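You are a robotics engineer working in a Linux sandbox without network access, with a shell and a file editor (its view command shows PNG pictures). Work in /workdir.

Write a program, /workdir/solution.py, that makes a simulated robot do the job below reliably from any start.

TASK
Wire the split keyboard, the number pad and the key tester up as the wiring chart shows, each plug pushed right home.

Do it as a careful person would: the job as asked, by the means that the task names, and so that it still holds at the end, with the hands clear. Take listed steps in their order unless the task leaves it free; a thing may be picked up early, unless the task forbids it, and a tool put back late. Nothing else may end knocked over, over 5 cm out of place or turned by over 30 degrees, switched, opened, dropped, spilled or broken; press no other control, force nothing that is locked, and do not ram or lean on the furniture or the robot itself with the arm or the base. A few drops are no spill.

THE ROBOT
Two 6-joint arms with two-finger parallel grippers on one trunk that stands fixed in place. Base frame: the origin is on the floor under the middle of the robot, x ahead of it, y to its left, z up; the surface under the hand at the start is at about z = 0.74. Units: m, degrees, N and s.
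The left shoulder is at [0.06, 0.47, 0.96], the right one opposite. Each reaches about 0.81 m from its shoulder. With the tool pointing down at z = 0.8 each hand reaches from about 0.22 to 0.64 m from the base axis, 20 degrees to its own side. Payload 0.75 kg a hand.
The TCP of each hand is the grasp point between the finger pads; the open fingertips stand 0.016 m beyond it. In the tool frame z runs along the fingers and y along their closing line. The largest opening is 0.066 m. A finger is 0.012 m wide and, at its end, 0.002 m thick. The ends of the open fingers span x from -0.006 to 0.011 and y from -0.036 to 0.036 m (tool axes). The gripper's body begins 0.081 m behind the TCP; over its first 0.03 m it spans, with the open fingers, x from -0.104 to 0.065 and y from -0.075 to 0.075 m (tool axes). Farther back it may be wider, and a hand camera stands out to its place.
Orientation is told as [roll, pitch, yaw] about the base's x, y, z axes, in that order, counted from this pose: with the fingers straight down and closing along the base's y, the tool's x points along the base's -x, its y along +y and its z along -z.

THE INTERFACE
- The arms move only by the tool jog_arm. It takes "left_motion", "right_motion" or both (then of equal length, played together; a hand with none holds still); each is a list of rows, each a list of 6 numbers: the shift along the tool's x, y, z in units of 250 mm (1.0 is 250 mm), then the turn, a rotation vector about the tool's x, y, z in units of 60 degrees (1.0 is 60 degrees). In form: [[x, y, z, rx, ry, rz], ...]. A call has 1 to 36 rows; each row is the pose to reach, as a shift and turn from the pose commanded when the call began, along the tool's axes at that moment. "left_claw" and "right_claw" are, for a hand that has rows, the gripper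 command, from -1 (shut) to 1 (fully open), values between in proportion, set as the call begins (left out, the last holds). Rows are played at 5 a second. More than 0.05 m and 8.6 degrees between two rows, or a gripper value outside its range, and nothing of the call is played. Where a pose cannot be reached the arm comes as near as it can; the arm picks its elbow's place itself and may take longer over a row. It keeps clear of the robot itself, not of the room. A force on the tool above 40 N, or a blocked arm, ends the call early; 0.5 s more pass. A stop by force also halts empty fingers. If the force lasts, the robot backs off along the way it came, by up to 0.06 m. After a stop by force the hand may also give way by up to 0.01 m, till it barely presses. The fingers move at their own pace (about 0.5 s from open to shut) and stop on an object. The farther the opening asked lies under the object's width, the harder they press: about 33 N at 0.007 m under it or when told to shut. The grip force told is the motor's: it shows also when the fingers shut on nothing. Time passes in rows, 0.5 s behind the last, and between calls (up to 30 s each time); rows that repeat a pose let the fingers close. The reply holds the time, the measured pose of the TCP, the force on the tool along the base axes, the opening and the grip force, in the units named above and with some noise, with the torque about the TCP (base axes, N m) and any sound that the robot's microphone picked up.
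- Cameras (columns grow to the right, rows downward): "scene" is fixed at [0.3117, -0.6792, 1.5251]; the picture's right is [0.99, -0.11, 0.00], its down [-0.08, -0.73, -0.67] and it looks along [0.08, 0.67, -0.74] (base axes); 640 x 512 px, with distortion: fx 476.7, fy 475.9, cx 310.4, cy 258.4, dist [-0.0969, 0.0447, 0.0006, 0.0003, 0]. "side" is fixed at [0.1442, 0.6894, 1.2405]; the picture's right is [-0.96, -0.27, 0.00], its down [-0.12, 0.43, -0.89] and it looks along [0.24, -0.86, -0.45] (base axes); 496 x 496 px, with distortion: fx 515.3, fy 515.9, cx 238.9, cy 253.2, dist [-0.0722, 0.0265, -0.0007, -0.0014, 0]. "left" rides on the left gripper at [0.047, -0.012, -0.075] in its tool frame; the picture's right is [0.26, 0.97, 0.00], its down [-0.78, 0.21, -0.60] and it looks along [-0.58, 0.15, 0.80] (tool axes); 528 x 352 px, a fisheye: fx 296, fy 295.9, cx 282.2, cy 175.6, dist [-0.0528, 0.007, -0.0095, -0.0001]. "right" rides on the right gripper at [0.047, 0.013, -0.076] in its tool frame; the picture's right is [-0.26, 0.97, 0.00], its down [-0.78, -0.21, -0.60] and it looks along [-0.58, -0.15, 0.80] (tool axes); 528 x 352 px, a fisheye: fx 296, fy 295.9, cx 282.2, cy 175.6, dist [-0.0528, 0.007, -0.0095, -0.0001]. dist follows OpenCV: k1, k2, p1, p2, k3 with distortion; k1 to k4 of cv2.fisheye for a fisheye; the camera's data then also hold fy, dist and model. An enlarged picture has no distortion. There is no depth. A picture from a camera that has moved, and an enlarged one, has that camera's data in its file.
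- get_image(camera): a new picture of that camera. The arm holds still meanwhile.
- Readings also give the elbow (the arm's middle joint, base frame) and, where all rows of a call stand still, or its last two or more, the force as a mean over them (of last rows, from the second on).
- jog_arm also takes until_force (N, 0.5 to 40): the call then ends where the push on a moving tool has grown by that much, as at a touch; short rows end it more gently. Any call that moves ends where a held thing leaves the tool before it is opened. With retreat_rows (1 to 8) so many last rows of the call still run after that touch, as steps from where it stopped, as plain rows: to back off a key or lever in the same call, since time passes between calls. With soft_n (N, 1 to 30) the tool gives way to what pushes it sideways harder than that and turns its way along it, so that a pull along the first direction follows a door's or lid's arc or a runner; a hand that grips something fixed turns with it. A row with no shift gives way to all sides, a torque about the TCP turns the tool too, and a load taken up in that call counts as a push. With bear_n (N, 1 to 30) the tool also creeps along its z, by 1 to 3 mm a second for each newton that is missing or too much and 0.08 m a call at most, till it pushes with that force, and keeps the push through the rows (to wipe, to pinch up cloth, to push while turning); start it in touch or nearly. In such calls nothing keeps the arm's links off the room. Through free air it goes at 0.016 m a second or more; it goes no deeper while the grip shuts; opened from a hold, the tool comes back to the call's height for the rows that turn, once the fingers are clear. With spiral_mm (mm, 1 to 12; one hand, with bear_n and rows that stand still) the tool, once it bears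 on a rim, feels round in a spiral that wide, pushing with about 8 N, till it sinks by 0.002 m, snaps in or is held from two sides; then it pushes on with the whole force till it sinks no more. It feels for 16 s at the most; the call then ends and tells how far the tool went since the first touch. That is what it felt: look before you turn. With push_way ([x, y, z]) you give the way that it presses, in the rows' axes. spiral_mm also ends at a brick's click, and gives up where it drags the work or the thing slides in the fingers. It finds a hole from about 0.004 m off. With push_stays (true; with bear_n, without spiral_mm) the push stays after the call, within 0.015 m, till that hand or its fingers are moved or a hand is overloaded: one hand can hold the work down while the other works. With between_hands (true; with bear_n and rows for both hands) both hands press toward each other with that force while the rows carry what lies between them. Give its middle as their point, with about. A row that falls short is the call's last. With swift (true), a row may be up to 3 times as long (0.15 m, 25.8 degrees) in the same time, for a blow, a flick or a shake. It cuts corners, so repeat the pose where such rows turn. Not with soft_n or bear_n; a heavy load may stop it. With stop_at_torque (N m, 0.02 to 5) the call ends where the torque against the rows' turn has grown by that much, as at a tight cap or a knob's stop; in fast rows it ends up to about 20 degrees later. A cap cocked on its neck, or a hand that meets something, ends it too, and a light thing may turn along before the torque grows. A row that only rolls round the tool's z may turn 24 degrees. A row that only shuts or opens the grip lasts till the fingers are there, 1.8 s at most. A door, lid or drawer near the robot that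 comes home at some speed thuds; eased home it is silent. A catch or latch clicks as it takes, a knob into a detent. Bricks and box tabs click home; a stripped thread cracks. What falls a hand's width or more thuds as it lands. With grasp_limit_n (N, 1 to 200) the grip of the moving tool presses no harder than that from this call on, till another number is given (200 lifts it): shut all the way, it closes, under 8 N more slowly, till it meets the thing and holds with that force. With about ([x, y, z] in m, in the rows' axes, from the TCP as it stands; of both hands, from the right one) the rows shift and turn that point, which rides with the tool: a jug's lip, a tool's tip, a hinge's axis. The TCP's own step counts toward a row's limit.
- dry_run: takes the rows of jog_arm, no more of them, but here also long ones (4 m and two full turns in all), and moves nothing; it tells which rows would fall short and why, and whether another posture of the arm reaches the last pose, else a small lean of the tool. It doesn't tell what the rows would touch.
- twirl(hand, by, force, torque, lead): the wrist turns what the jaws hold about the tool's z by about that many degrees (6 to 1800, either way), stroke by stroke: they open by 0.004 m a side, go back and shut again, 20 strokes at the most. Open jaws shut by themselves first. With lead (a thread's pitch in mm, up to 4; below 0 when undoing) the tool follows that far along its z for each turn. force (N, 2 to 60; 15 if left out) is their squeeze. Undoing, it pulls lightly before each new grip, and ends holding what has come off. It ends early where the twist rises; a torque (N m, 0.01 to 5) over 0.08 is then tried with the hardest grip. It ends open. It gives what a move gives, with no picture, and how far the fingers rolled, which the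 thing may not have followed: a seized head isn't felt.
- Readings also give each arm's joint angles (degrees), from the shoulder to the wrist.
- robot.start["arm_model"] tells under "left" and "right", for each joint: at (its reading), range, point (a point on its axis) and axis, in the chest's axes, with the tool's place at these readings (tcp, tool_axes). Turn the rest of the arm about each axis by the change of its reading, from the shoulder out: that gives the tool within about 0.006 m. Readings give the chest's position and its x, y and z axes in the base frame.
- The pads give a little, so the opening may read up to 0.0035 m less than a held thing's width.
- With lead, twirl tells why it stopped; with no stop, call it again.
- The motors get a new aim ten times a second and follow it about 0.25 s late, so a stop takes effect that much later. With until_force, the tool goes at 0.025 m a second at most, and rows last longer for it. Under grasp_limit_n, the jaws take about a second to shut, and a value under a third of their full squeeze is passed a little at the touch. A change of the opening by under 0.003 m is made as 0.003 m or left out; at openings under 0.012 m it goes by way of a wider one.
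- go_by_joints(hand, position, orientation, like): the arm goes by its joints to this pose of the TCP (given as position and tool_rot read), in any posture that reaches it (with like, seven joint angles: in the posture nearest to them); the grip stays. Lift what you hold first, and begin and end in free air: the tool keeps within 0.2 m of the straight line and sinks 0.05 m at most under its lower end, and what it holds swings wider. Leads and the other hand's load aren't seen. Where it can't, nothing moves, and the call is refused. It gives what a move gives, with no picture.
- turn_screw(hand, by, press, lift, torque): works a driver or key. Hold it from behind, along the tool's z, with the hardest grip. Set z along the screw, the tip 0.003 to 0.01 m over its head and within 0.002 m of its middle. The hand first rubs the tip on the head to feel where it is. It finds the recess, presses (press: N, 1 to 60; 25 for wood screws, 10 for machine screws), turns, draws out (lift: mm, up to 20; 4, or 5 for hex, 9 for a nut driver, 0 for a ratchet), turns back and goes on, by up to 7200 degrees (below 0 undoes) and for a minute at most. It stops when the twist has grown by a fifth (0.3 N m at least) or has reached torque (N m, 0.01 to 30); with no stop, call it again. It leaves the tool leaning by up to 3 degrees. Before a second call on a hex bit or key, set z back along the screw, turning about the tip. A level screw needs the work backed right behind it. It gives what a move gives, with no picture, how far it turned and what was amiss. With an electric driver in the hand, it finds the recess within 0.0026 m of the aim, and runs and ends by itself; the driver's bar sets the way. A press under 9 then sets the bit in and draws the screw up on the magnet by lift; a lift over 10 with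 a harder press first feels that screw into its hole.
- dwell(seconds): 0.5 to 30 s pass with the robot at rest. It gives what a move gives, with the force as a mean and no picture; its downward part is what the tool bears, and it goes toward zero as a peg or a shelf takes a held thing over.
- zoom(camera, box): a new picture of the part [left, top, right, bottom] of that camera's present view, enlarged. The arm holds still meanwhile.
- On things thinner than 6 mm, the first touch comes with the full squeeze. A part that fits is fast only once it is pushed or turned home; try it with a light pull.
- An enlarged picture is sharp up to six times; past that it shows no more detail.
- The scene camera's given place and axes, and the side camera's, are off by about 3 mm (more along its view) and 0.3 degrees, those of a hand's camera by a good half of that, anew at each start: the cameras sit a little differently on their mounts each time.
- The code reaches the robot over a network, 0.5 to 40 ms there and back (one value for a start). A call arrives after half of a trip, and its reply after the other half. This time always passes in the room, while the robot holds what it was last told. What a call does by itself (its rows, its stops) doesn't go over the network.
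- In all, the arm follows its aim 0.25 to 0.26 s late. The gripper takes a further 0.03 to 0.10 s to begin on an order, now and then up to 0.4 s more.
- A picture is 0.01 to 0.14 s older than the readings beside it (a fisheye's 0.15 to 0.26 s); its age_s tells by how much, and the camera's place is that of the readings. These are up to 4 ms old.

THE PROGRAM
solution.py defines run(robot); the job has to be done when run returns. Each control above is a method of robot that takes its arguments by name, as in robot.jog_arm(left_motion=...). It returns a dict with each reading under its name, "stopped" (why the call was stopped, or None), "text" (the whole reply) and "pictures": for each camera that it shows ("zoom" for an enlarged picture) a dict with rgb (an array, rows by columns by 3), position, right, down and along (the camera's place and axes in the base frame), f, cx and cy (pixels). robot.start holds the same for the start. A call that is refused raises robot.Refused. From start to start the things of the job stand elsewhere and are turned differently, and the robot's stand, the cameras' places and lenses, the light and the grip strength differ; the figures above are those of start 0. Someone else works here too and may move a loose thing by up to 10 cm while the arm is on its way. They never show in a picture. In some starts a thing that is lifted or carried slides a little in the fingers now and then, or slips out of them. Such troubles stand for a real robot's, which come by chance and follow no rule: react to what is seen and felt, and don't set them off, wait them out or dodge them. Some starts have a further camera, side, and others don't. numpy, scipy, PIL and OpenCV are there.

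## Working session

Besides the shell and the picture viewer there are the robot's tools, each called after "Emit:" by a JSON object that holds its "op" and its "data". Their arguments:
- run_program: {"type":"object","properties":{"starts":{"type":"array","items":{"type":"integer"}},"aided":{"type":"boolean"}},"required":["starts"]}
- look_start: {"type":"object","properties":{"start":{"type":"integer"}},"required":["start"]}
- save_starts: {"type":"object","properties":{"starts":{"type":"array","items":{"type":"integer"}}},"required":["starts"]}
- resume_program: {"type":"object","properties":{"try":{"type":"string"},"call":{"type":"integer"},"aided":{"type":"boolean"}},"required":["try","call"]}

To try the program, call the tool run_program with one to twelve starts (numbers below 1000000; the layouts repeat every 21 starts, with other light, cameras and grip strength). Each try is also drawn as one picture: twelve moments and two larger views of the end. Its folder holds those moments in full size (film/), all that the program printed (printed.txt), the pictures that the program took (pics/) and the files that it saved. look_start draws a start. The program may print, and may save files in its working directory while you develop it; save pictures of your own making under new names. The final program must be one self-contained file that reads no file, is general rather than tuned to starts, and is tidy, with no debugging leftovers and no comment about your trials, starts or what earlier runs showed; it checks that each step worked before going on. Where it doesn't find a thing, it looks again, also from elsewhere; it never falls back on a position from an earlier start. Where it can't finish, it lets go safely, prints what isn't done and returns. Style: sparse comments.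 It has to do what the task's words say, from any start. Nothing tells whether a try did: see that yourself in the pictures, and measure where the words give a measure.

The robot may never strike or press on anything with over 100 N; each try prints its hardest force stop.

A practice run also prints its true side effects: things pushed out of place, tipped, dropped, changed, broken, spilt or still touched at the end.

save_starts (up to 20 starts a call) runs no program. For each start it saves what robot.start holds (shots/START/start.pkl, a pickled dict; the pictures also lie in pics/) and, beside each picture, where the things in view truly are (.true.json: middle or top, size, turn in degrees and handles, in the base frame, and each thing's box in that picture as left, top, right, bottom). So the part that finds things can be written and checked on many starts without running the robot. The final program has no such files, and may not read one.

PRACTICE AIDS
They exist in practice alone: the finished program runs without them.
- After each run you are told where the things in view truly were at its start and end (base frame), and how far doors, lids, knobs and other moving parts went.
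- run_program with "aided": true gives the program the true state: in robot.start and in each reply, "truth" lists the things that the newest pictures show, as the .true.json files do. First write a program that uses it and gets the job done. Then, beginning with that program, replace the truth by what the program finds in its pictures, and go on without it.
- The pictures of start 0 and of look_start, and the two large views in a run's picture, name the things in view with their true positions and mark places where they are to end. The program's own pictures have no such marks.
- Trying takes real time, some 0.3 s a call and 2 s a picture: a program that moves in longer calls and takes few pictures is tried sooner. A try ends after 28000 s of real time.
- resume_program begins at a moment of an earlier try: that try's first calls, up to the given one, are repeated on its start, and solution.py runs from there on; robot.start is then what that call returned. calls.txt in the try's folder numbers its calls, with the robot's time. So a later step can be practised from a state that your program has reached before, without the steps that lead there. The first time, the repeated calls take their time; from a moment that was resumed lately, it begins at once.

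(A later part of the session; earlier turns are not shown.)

View /workdir/work/v.jpg

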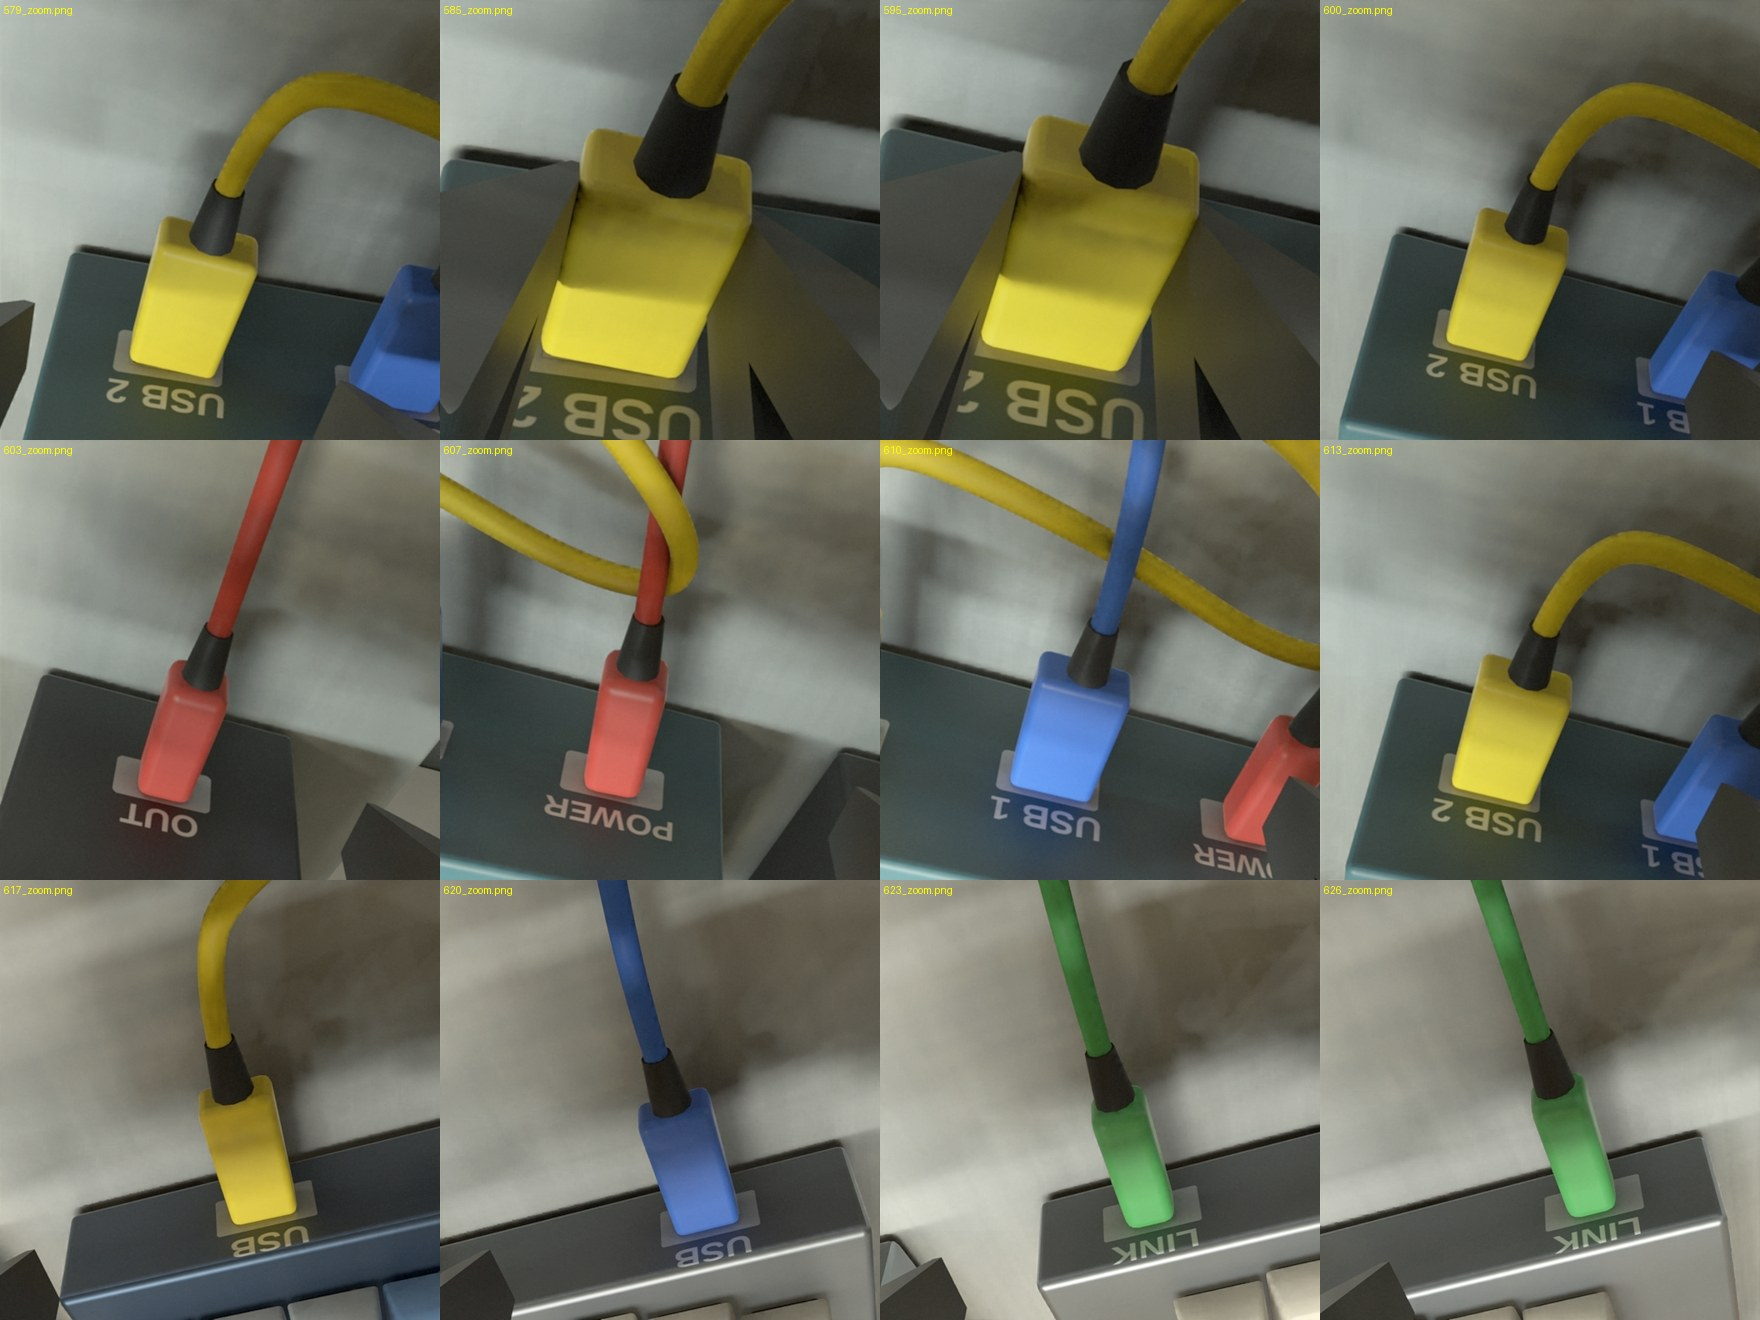

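```bash
cd /workdir && sed -n 620,1150p solution.py
```

```text
        self.camera = inv(self.reading()) @ self.wide.pose
        table = np.insert(patch(300, 440, -60, 60, 4) * MM + [0, self.pose()[1, 3]], 2, TABLE, 1)
        white = np.median(sample(self.wide.rgb, self.wide.pixels(table)[None])[0], axis=0) + 1
        self.balance = np.clip(white.mean() / white, 0.75, 1.3)

    def value(self, name):
        return self.rig.reply[f'{self.side}_{name}']

    def reading(self):
        return frame(euler(*self.value('tool_rot')) @ FINGERS_DOWN, self.value('position'))

    def pose(self):
        """The reading, with the tilt and the spin about the tool's axis that the camera has shown."""
        T = self.reading()
        return frame(self.tilt @ T[:3, :3] @ self.spin, T[:3, 3])

    def as_read(self, T):
        return frame(self.tilt.T @ T[:3, :3] @ self.spin.T, T[:3, 3])

    def correct(self, turn):
        """Takes in that the hand is truly turned by this much more, about the base's axes."""
        R = turned(turn) @ self.pose()[:3, :3]
        self.spin = self.spin @ turned(UP * turn[2] / R[2, 2])
        self.tilt = R @ (self.reading()[:3, :3] @ self.spin).T

    def forward(self, q):
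        T, axes, pivots = np.eye(4), [], []
        for axis, pivot, angle in zip(self.axes, self.pivots, q - self.q0):
            axes.append(T[:3, :3] @ axis)
            pivots.append(carry(T, pivot))
            R = turned(axis * angle)
            T = T @ frame(R, pivot - R @ pivot)
        T = T @ self.home
        return T, np.vstack([np.cross(axes, T[:3, 3] - pivots).T, np.transpose(axes)])

    def solve(self, T, q):
        q = q.copy()
        for _ in range(40):
            here, J = self.forward(q)
            miss = np.r_[T[:3, 3] - here[:3, 3], cv2.Rodrigues(T[:3, :3] @ here[:3, :3].T)[0].ravel()]
            if np.abs(miss).max() < 2e-5:
                break
            step = np.linalg.solve(J.T @ J + 1e-5 * np.eye(6), J.T @ miss)
            q += step * min(1, 0.3 / np.abs(step).max())
            q[2] = max(q[2], 0.1)
        return q

    def joints(self):
        return self.solve(self.reading(), np.radians(self.value('joint angles'))[JOINTS])

    def strain(self, goal, least_room=2.5):
        """How near a goal is to a stretched elbow, a straight wrist or a joint's end; infinite where it is out of reach."""
        T = self.as_read(goal)
        q = self.solve(T, self.q0)
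        _, _, elbow, forearm, wrist, _ = np.degrees(q)
        room = np.degrees(np.minimum(q - self.limits[:, 0], self.limits[:, 1] - q)).min()
        if norm(gap(self.forward(q)[0], T)) > 1e-3 or room < least_room or elbow < 18 or wrist < 8 or abs(forearm) > 100:
            return np.inf
        return (max(0, 42 - elbow) / 12)**2 + (max(0, 26 - wrist) / 8)**2 + (max(0, 8 - room) / 3)**2

    def play(self, poses, claw=None, rest=3, pace=0.04):
        """Runs the command through these poses and lets the arm come to rest; False if it ended early."""
        path = [self.command]
        for T in poses:
            start, step = path[-1], gap(path[-1], T)
            count = int(max(norm(step[:3]) / pace, np.degrees(norm(step[3:])) / 7)) + 1
            path += [stepped(start, step * (k + 1) / count) for k in range(count)]
        path = path[1:] + path[-1:] * rest
        grip = {} if claw is None else {self.side + '_claw': float(np.clip(2 * claw / WIDE_OPEN - 1, -1, 1))}
        for k in range(0, len(path), 36):
            part = path[k:k + 36]
            rows = [(gap(self.command, T) / np.repeat([0.25, np.pi / 3], 3)).tolist() for T in part]
            reply = self.rig.call('jog_arm', **{self.side + '_motion': rows}, **grip)
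            short = re.search(r'out of reach.*?row (\d+)', reply['text'])
            self.command = self.reading() if reply['stopped'] else part[int(short[1]) - 1 if short else -1]
            if reply['stopped'] or short:
                self.anchored = False
                return False
        return True

    def grip(self, opening):
        self.play([self.command], claw=opening, rest=2)

    def learn(self, before, way):
        q = self.joints()
        lead, moved = self.aim - q, q - before
        travel = norm(moved[:3])
        if np.abs(lead - self.lag[:, 0] - way * self.lag[:, 1]).max() > np.radians(2.5):
            self.anchored = False
            return
        for j in range(6):
            self.doubt[j] += np.diag(np.radians([0.05, 0.015])**2 + (travel * np.array([0.02, 0.002]))**2)
            h = np.array([1.0, way[j]])
            surprise = lead[j] - h @ self.lag[j]
            if way[j] and (moved[j] * way[j] > np.radians(0.08) or surprise * way[j] > 0):
                gain = self.doubt[j] @ h / (h @ self.doubt[j] @ h + np.radians(0.1)**2)
                self.lag[j] += gain * np.clip(surprise, -0.02, 0.02)
                self.doubt[j] -= np.outer(gain, h @ self.doubt[j])
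        self.lag[:, 1] = np.clip(self.lag[:, 1], np.radians(0.08), np.radians(2))

    def step(self, goal, via=(), force=None, **options):
        """Moves to a goal. With force, the move is in touch, and the pads press with that force on top of it."""
        q = start = self.joints()
        path = []
        for T in via:
            q = self.solve(self.as_read(T), q)
            path.append(self.forward(q + self.lag[:, 0])[0])
        end = self.solve(self.as_read(goal), q)
        way = np.sign(end - q) * (np.abs(end - q) > np.radians([0.05, 0.05, 0.05, 0.15, 0.15, 0.15]))
        self.aim = end + self.lag[:, 0] + way * self.lag[:, 1]
        if force is not None:
            T, J = self.forward(end)
            self.aim += J.T @ np.r_[force, np.cross(T[:3, :3] @ PAD, force)] / STIFFNESS
        done = self.play(path + [self.forward(self.aim)[0]], **options)
        if done and force is None and not via and norm(end - start) < 0.5:
            self.learn(start, way)
        return done

    def nudge(self, point, goal, learn=True):
        """Brings a point of the tool to a goal with the three big joints, while the wrist stays as it is."""
        q = self.joints()
        T, J = self.forward(q)
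        here = carry(self.pose(), point)
        need = np.linalg.solve(J[:3, :3] + np.cross(J[3:, :3].T, here - T[:3, 3]).T, goal - here)
        way = np.r_[np.sign(need) * (np.abs(need) > np.radians(0.025)), 0, 0, 0]
        self.aim = q + np.r_[need, 0, 0, 0] + self.lag[:, 0] + way * self.lag[:, 1]
        done = self.play([self.forward(self.aim)[0]])
        if done and learn:
            self.learn(q, way)
        return done

    def anchor(self, goal):
        """Goes to a pose in free air by the joints, after which the command is known outright."""
        try:
            self.rig.call('go_by_joints', hand=self.side, position=goal[:3, 3].tolist(),
                          orientation=angles(goal[:3, :3] @ FINGERS_DOWN).tolist(),
                          like=np.insert(np.degrees(self.solve(goal, self.q0)), 2, 0).tolist())
        except self.rig.robot.Refused:
            return
        self.command, self.anchored = goal, not self.rig.reply['stopped']


# Corners of a finger's inner face in the tool frame (x, z), its thickness there and how far it leans out, in mm.
FINGER = np.array([[-3, 16.5, 2.5, 0], [8.5, 16.5, 2.5, 0], [-9, -20, 24, 3.3], [20, -20, 24, 3.3],
                   [-16, -62, 42, 9], [30, -62, 42, 9]])
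HAND = np.array([[x, y, z] for x, z, half in ((-104, -81, 75), (65, -81, 75), (62, -66, 35), (80, -110, 75))
                 for y in (-half, 0, half)]) * MM


def finger_points(side, opening, offset=0.0, margin=0.0):
    x, z, thickness, lean = FINGER.T * MM
    inner = np.c_[x, offset + side * (opening / 2 - margin + lean), z]
    cloud = np.vstack([inner, inner + np.outer(side * (thickness + 2 * margin), EYE[1])])
    return (cloud[:, None] + cloud[None]).reshape(-1, 3) / 2


def hand_points(opening):
    return np.vstack([HAND, finger_points(-1, opening), finger_points(1, opening)])


def in_fingers(tool, opening, points, outer=False):
    """Which points lie between the fingers or at their tips; with outer, also those under their backs."""
    x, y, z = carry(inv(tool), points).T / MM
    fore, aft = FINGER[::2].T, FINGER[1::2].T
    low, high, thickness = (np.interp(-z, -fore[1], part) for part in (fore[0], aft[0], fore[2]))
    return (x > low - 2) & (x < high + 2) & (z < 24) & (np.abs(y) < opening / 2 / MM + (thickness + 1 if outer else 3))


def hide_fingers(view, opening, offset, margin):
    view.hidden[:] = 0
    for side in (-1, 1):
        view.hide(view.pixels(finger_points(side, opening, offset, margin), view.tool))


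def box_points(T, back, front, half_width, half_height):
    return carry(T, (CORNERS * [(front - back) / 2, half_width, half_height] + [(back + front) / 2, 0, 0]) * MM)


class Rig:
    """The robot with its two arms and their cameras."""

    def __init__(self, robot):
        self.robot, self.reply, self.snaps, self.pops = robot, dict(robot.start), 0, 0
        self.arms = [Arm(self, side) for side in ('left', 'right')]

    def call(self, name, **arguments):
        reply = getattr(self.robot, name)(**arguments)
        self.reply = {**self.reply, 'stopped': None, **reply}
        heard = ' '.join(line for line in reply['text'].splitlines() if line.startswith('heard'))
        self.snaps += 'snap' in heard or 'click' in heard
        self.pops += 'pop' in heard
        return reply

    def look(self, arm, points):
        """The hand camera's picture, enlarged to these points."""
        uv = arm.wide.lens(carry(inv(arm.pose() @ arm.camera), points))
        half = int(np.clip(np.ptp(uv, axis=0).max() / 2 + 6, 44, min(arm.wide.size) / 2 - 1))
        middle = np.clip((uv.min(0) + uv.max(0)) / 2, half, arm.wide.size - half).astype(int)
        box = np.r_[middle - half, middle + half].tolist()
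        picture = self.call('zoom', camera=arm.side, box=box)['pictures']['zoom']
        view = View(picture, arm.balance)
        view.tool, view.pose = arm.pose(), arm.pose() @ arm.camera
        hide_fingers(view, arm.value('width'), arm.finger_offset, 1.2 * MM)
        return view


# The row of devices from left to right: half width, height, and the sockets' labels, kinds and places (mm).
DEVICES = {'power pack': (30, 66, [('OUT', 'barrel', 0)]),
           'key tester': (65, 55, [('POWER', 'barrel', 42), ('USB 1', 'usb_a', 0), ('USB 2', 'usb_a', -42)]),
           'number pad': (44, 41, [('USB', 'usb_c', 0)]),
           'main half': (65, 41, [('USB', 'usb_c', 35), ('LINK', 'jack', -40)]),
           'second half': (65, 41, [('LINK', 'jack', 40)])}
PITCHES = range(0, -45, -4)
NO_FORCE = np.zeros(3)
CARRY_HEIGHT = TABLE + 0.048
EMPTY, STARTED, HOME = range(3)
SEATED = np.vstack([np.insert(patch(-26, 0, -6, 6, 4), 2, 5, 1), np.insert(patch(-50, -26, 0, 0, 4), 2, 2, 1)]) * MM
# Ways in which a plug may have moved in the fingers: along, up (mm) and tilted (degrees).
SLIPS = [(0, 0, 0), (0, 0, -12), (0, 0, 12), (4, 0, 0), (-4, 0, 0), (0, -4, 0), (4, 0, -12), (-4, 0, 12),
         (0, 0, -24), (0, 0, 24), (8, 0, 0), (-8, 0, 0), (-12, 0, 0), (12, 0, 0), (0, -5, 20), (0, -5, -20)]


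class Setback(Exception):
    """A step did not work; the hand lets go and the job is planned anew."""


class Socket:
    def __init__(self, device, label, kind, offset):
        self.device, self.name, self.kind, self.offset = device, f'{device} {label}', kind, offset * MM
        self.pin, self.colour, self.sort = PINS[kind][0] * MM, None, None
        self.pose, self.state, self.shortfall, self.tries, self.pushes = None, EMPTY, 0.0, 0, 0

    def face(self):
        """The middle of the device's front, at the table."""
        return self.pose @ shift(0, -self.offset, -SOCKET_HEIGHTS[self.kind])


def grasp_of(kind, pitch, flipped=False, clearance=1.2 * MM):
    """The tool in a plug's frame, with the fingertips so far above the plug's underside."""
    R = tool_axes(pitch, 180 * flipped)
    back = 13.5 + (0 if flipped else 0.6 * np.clip(pitch + 16, 0, 10))
    tips = np.c_[FINGER[:2, 0], [0, 0], FINGER[:2, 1]] * MM
    drop = ((PAD - tips) @ R.T)[:, 2].max()
    return frame(R, np.array([-back * MM, 0, drop - BODIES[kind][2] / 2 * MM + clearance]) - R @ PAD)


def stance(plug):
    """A plug's pose, leaning only as far as the fingers need to follow it; level where it stands on edge."""
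    roll, pitch, yaw = angles(plug.pose)
    roll = np.sign(roll) * np.clip(abs(roll) - 7, 0, 26) * (abs(roll) < 42 or plug.kind in ROUND)
    return frame(euler(roll, np.sign(pitch) * np.clip(abs(pitch) - 4, 0, 14), yaw), plug.pose[:3, 3])


def landing(grasp, opening, strands):
    """Where along a plug the fingers can come down with the least of other cables caught, and how much that is."""
    caught = {offset: in_fingers(shift(offset) @ grasp, opening, strands).sum() for offset in np.arange(-30, 13, 6) * MM}
    offset = min(caught, key=lambda offset: caught[offset] + abs(offset) / MM)
    return offset, caught[offset]


def distance_to(point, corners):
    corners = np.array(corners)[:, :2]
    line = corners[:-1] + np.linspace(0, 1, 20)[:, None, None] * np.diff(corners, axis=0)
    return norm(line - point[:2], axis=-1).min()


class Wiring:
    def __init__(self, robot):
        self.rig = Rig(robot)
        self.arms, self.look = self.rig.arms, self.rig.look
        self.sockets = [Socket(device, *entry) for device, (_, _, entries) in DEVICES.items() for entry in entries]
        self.surveyed, self.squared, self.rounds, self.snaps, self.pops = False, set(), 0, 0, 0
        self.loose, self.clutter, self.misses, self.held, self.trouble = [], [], [], None, None
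        self.crossings, self.fumbles, self.on_edge = Counter(), Counter(), Counter()

    def having(self, *states):
        return [socket for socket in self.sockets if socket.state in states]

    # Getting about

    def rise(self, arm, height=TABLE + 0.09):
        T = arm.pose()
        if T[2, 3] < height - 0.02:
            arm.step(shift(-0.004, 0, height - T[2, 3]) @ T, force=NO_FORCE, rest=0)

    def fly(self, arm, goal):
        """Takes an empty hand to a goal over the top of the cables; by its joints where the straight way is barred."""
        above = shift(z=max(0.01, TABLE + 0.075 - goal[2, 3])) @ goal
        for by_joints in (False, True):
            self.rise(arm)
            if by_joints or not arm.anchored:
                arm.anchor(shift(z=0.03) @ (arm.as_read(above) if by_joints else arm.reading()))
            via = [above] if norm(arm.pose()[:2, 3] - goal[:2, 3]) > 0.03 else []
            if arm.step(goal, via, claw=WIDE_OPEN) and arm.anchored:
                return
            if self.rig.reply['stopped']:
                raise Setback('the hand was stopped on its way')
        if norm(arm.pose()[:3, 3] - goal[:3, 3]) > 0.03:
            raise Setback('the hand cannot get there')

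    def park(self, arm):
        goal = frame(tool_axes(5), [0.32, arm.sign * 0.36, TABLE + 0.26])
        if norm(arm.pose()[:3, 3] - goal[:3, 3]) > 0.04:
            self.fly(arm, goal)

    def travel(self, arm, goal):
        self.park(self.arms[arm is self.arms[0]])
        self.fly(arm, goal)

    def easiest(self, goal_at):
        """The arm and the pitch that reach goal_at(pitch) best."""
        cost, k, pitch = min((arm.strain(goal_at(pitch)) + ((pitch + 16) / 12)**2, k, pitch)
                             for k, arm in enumerate(self.arms) for pitch in PITCHES[3:])
        if cost == np.inf:
            return self.arms[int(goal_at(0)[1, 3] < 0)], PITCHES[-1]
        return self.arms[k], pitch

    def obstructed(self, tool, opening):
        """Whether the hand would meet the table, a device or a plug that is in."""
        points = carry(tool, hand_points(opening))
        for socket in self.sockets:
            half_width, height, _ = DEVICES[socket.device]
            x, y, z = carry(inv(socket.face()), points).T / MM
            if ((x > -1.5) & (np.abs(y) < half_width + 8) & (z < height + 8)).any():
                return True
            if socket.state != EMPTY and in_fingers(tool, opening, carry(socket.pose, SEATED), True).any():
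                return True
        return points[:len(HAND), 2].min() < TABLE + 0.008

    # The chart and the sockets

    def chart_views(self):
        """Views of the chart behind the row, each with the board's rough plane: the first pictures, then new ones."""
        board = frame(euler(pitch=25), [0.77, 0.04, TABLE + 0.12])
        for picture in self.rig.robot.start['pictures'].values():
            yield View(picture), board
        for aside, arm in product((0.08, -0.1, 0, 0.2, -0.22), self.arms):
            place = np.array([0.32, aside / 2 + 0.15 * arm.sign, TABLE + 0.29 - 0.03 * (self.rounds % 3)])
            x, y, _ = carry(board, [0, aside, 0]) - place
            self.travel(arm, frame(tool_axes(-12, np.degrees(np.arctan2(y, x))), place))
            yield self.look(arm, box_points(shift(y=aside) @ board, 0, 0, 260, 60)), shift(y=aside) @ board

    def study_chart(self):
        for view, board in self.chart_views():
            row = read_chart(view, board, [socket.kind for socket in self.sockets])
            if row:
                for socket, colour in zip(self.sockets, row):
                    socket.colour, socket.sort = colour, (colour, socket.kind)
                return
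        raise Setback('the chart cannot be read')

    def sockets_in(self, arm, view, T, depth, half_width, half_height):
        """The empty sockets about T. They stand upright, which tells the hand's true tilt."""
        found = find_sockets(view, T, depth, half_width, half_height)
        if found:
            weight = 1 if view.scale(T) > 4 else 0.6
            arm.correct(weight * np.mean([turn_of(level(S)[:3, :3] @ S[:3, :3].T) for _, S in found], 0))
        found = [(kind, level(arm.pose() @ inv(view.tool) @ S)) for kind, S in found]
        return found

    def scan(self, arm, x, z, first):
        """One hand's pass along the row. A socket that shows from two places tells the hand's true heading."""
        sightings, errors = [], []
        for y in arm.sign * np.arange(first, -0.02, -0.07):
            self.travel(arm, frame(tool_axes(-8), [x, y, z]))
            T, place = shift(x + 0.15, y, TABLE + 0.021), arm.pose()[:3, 3]
            for kind, S in self.sockets_in(arm, self.look(arm, box_points(T, -56, 56, 78, 27)), T, 56, 68, 22):
                for other_kind, other, before in sightings:
                    seen, true = (other - S)[:3, 3] + place - before, place - before
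                    if other_kind == kind and abs((other - S)[1, 3]) < 0.015 and norm(true) > 0.04:
                        errors.append(np.arctan2(np.cross(seen, true)[2], seen[:2] @ true[:2]))
                sightings.append((kind, S, place))
        error = np.median(errors or [0]) * UP
        arm.correct(error)
        return [(kind, frame(turned(error), place) @ shift(*-place) @ S) for kind, S, place in sightings]

    def survey(self):
        """Looks along the row till every empty socket is found."""
        found, wanted = [], self.having(EMPTY)
        for station in ((0.36, 0.83, 0.4), (0.39, 0.82, 0.43), (0.33, 0.83, 0.37), (0.27, 0.83, 0.45)):
            for kind, S in [sighting for arm in self.arms for sighting in self.scan(arm, *station)]:
                found = [(k, other) for k, other in found if norm(other[:2, 3] - S[:2, 3]) > 0.026] + [(kind, S)]
            found.sort(key=lambda item: -item[1][1, 3])
            if [kind for kind, _ in found] == [socket.kind for socket in wanted]:
                for socket, (_, S) in zip(wanted, found):
                    if socket.pose is not None:
                        self.move_device(socket, S)
                    socket.pose = S
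                self.surveyed = True
                return
        self.surveyed = all(socket.pose is not None for socket in self.sockets)
        raise Setback('not all sockets were found')

    def viewpoint(self, socket, pitch, ahead=0.0, aside=0.0, up=0.0):
        R = tool_axes(pitch, heading(socket.pose))
        height = 0.05 - SOCKET_HEIGHTS[socket.kind] + up
        T = frame(R, carry(socket.pose, [ahead - 0.035, aside, height]) - R @ PAD)
        while self.obstructed(T, WIDE_OPEN):
            T = shift(-0.002, 0, 0.004) @ T
        return T

    def move_device(self, socket, S):
        """Takes S as the socket's pose, and its neighbours along."""
        if socket.pose[0, 3] - S[0, 3] > 0.014 or abs(heading(S) - heading(socket.pose)) > 6:
            self.squared.discard(socket.device)
        change = S @ inv(socket.pose)
        for other in self.sockets:
            if other.device == socket.device:
                other.pose = level(change @ other.pose)

    def see_empty(self, arm, view, socket):
        for kind, S in self.sockets_in(arm, view, socket.pose, 14, 22, 14):
            if kind == socket.kind and abs(S[1, 3] - socket.pose[1, 3]) < (0.021 if kind == 'usb_a' else 0.03):
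                self.move_device(socket, S)
                return True
        return False

    def locate(self, arm, socket, pitch):
        """Measures an empty socket from near by, with the hand that will work on it."""
        for offset in ((0, 0, 0), (0, 0.018, 0.012), (0.015, -0.018, 0.025), (0.02, 0, 0.005)):
            self.travel(arm, self.viewpoint(socket, pitch, *offset))
            if self.see_empty(arm, self.look(arm, box_points(socket.pose, -12, 12, 32, 19)), socket):
                return
        if self.examine(socket) is None:
            self.surveyed = False
        raise Setback(f'{socket.name} is not as it was')

    def square(self, socket):
        """Slides a device back against the rail, which then holds it against the plugs."""
        corner = np.array([FINGER[0, 0], 0, FINGER[0, 1]]) * MM

        def tool_at(pitch, x):
            R, (_, y, z) = tool_axes(pitch), socket.face()[:3, 3]
            return frame(R, [x, y + 0.008 * np.sign(y) * (abs(y) < 0.04), z + 0.019] - R @ corner)

        rail = max(other.face()[0, 3] for other in self.sockets)
        arm, pitch = self.easiest(lambda pitch: tool_at(pitch, rail))
        self.locate(arm, socket, pitch)
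        x = socket.face()[0, 3]
        arm.step(tool_at(pitch, x - 0.016), [shift(z=0.03) @ tool_at(pitch, x - 0.016)], claw=0.038)
        arm.step(tool_at(pitch, x - 0.008))
        force, x = 0, carry(arm.pose(), corner)[0]
        for _ in range(50):
            pushed = arm.step(tool_at(pitch, x + 0.004), force=force * EYE[0], rest=2)
            before, x = x, carry(arm.pose(), corner)[0]
            stuck = x - before < 0.0015
            if not pushed or (stuck and (force >= 17 or arm.value('contact_force')[0] < -27)):
                break
            force += 3.5 * stuck
        arm.step(tool_at(pitch, x - 0.02), [arm.pose()], force=NO_FORCE, rest=0)
        self.move_device(socket, shift(x, *socket.face()[1:3, 3]) @ inv(socket.face()) @ socket.pose)
        self.locate(arm, socket, pitch)
        self.squared.add(socket.device)

    def examine(self, socket):
        """Looks whether a socket is empty or its plug home or standing out; None where nothing could be told."""
        arm, pitch = self.easiest(lambda pitch: self.viewpoint(socket, pitch, 0.018))
        allowed, shortfalls = (1.15 if socket.kind in ROUND else 0.85) * MM, []
        for aside, up, radius in ((0, 0, 25), (0.015, 0.015, 25), (-0.015, 0.015, 35), (0, 0.03, 55)):
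            self.travel(arm, self.viewpoint(socket, pitch, 0.018, aside, up))
            view = self.look(arm, box_points(socket.pose, -20 - radius, 6, radius - 3, 12))
            shortfall = self.measure_shortfall(view, socket, radius * MM)
            if shortfall is not None:
                shortfalls.append(shortfall)
                if len(shortfalls) == 2 or not allowed - 0.2 * MM < shortfall < 2.5 * MM:
                    break
            elif not shortfalls and self.see_empty(arm, view, socket):
                socket.state = EMPTY
                return EMPTY
        if not shortfalls:
            return None
        socket.shortfall = np.mean(shortfalls)
        socket.state = HOME if socket.shortfall < allowed else STARTED
        return socket.state

    def measure_shortfall(self, view, socket, radius):
        """How far the plug in a socket stands out from being home; None where no plug shows in it."""
        place = socket.pose[:3, 3]
        floor = Floor(view, place[:2] - radius - [0.045, 0.01], place[:2] + radius + [-0.013, 0.01], place[2])
        places = [T[:3, 3] for _, T in floor.candidates(socket.colour) if norm(T[:3, 3] - place) < radius] + [place]
        starts = [frame(euler(yaw=heading(socket.pose) + yaw), p) @ shift(x * MM)
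                  for x, yaw in ((0, 0), (-5, 0), (5, 0), (0, -10), (0, 10)) for p in places]
        P, share = best_fit(view, starts, socket.sort, spread(6, 4), 3)
        if share < 0.45:
            return None
        hidden = view.hidden.copy()
        for cloud in (body_points(socket.kind), pin_points(socket.kind) * [0.2, 1, 1]):
            view.hide(view.pixels(cloud, P), 0.4 * view.scale(P))
        fits = [fit_socket(view, P @ frame(euler(yaw=yaw), [x, 0, 0]), None, spread(2, [1, 1, 2]), 1.2)
                for x in np.arange(0, socket.pin, 2 * MM) for yaw in (0, heading(inv(P) @ socket.pose))]
        S, plate = max(fits, key=lambda fit: fit[1] + likeness(view, fit[0], socket.kind)[0])
        match, view.hidden = likeness(view, S, socket.kind)[0], hidden
        front, eye = carry(inv(S), [P[:3, 3], view.pose[:3, 3]])
        on_axis = front + (eye - front) * front[2] / (front[2] - eye[2])
        askew = BODIES[socket.kind][1] / 2 * MM * max(0, abs((inv(S) @ P)[1, 0]) - 0.02)
        if plate < 0.6 or match < 0.6 or abs(front[2]) > 4 * MM or abs(on_axis[1]) > 2 * MM:
            return None
        socket.pose = frame(socket.pose[:3, :3], S[:3, 3])
        return askew - on_axis[0]

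    # Loose plugs

    def unplugged(self, view, candidates, colour):
        """The candidates but the plugs that are in; the farther off the camera, the more these may seem out of place."""
        for socket in self.having(HOME):
            if socket.colour == colour:
                seat, scale = view.pixels([-13 * MM, 0, 0], socket.pose), view.scale(socket.pose)
                spots = [view.pixels([-13 * MM, 0, 0], T) for _, T in candidates]
                alike = [(score - norm(spot - seat) / scale / 50 - abs(heading(inv(socket.pose) @ T)) / 60, k)
                         for k, ((score, T), spot) in enumerate(zip(candidates, spots))
                         if norm(spot - seat) < 18 * scale + 0.1 * view.f[0]]
                seen = spots[max(alike)[1]] if alike else seat
                candidates = [candidate for candidate, spot in zip(candidates, spots)
                              if min(norm(spot - seat), norm(spot - seen)) > 21 * scale]
        return candidates

    def plugs_in(self, view, low, high, wanted, leeway, height=TABLE + 5 * MM):
        floor, plugs = Floor(view, low, high, height), []
        for colour, kind in sorted(set(wanted)):
            for score, T in self.unplugged(view, floor.candidates(colour), colour):
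                plugs.append(fit_candidate(view, score, T, (colour, kind), leeway))
        return floor, [plug for plug in plugs if plug]

    def overview(self, arm, place, points):
        """A look from high up, where the hand errs otherwise than near the table."""
        self.travel(arm, frame(tool_axes(5), place))
        view = self.look(arm, points)
        view.pose = shift(*arm.high_error) @ view.pose
        return view

    def sweep(self):
```

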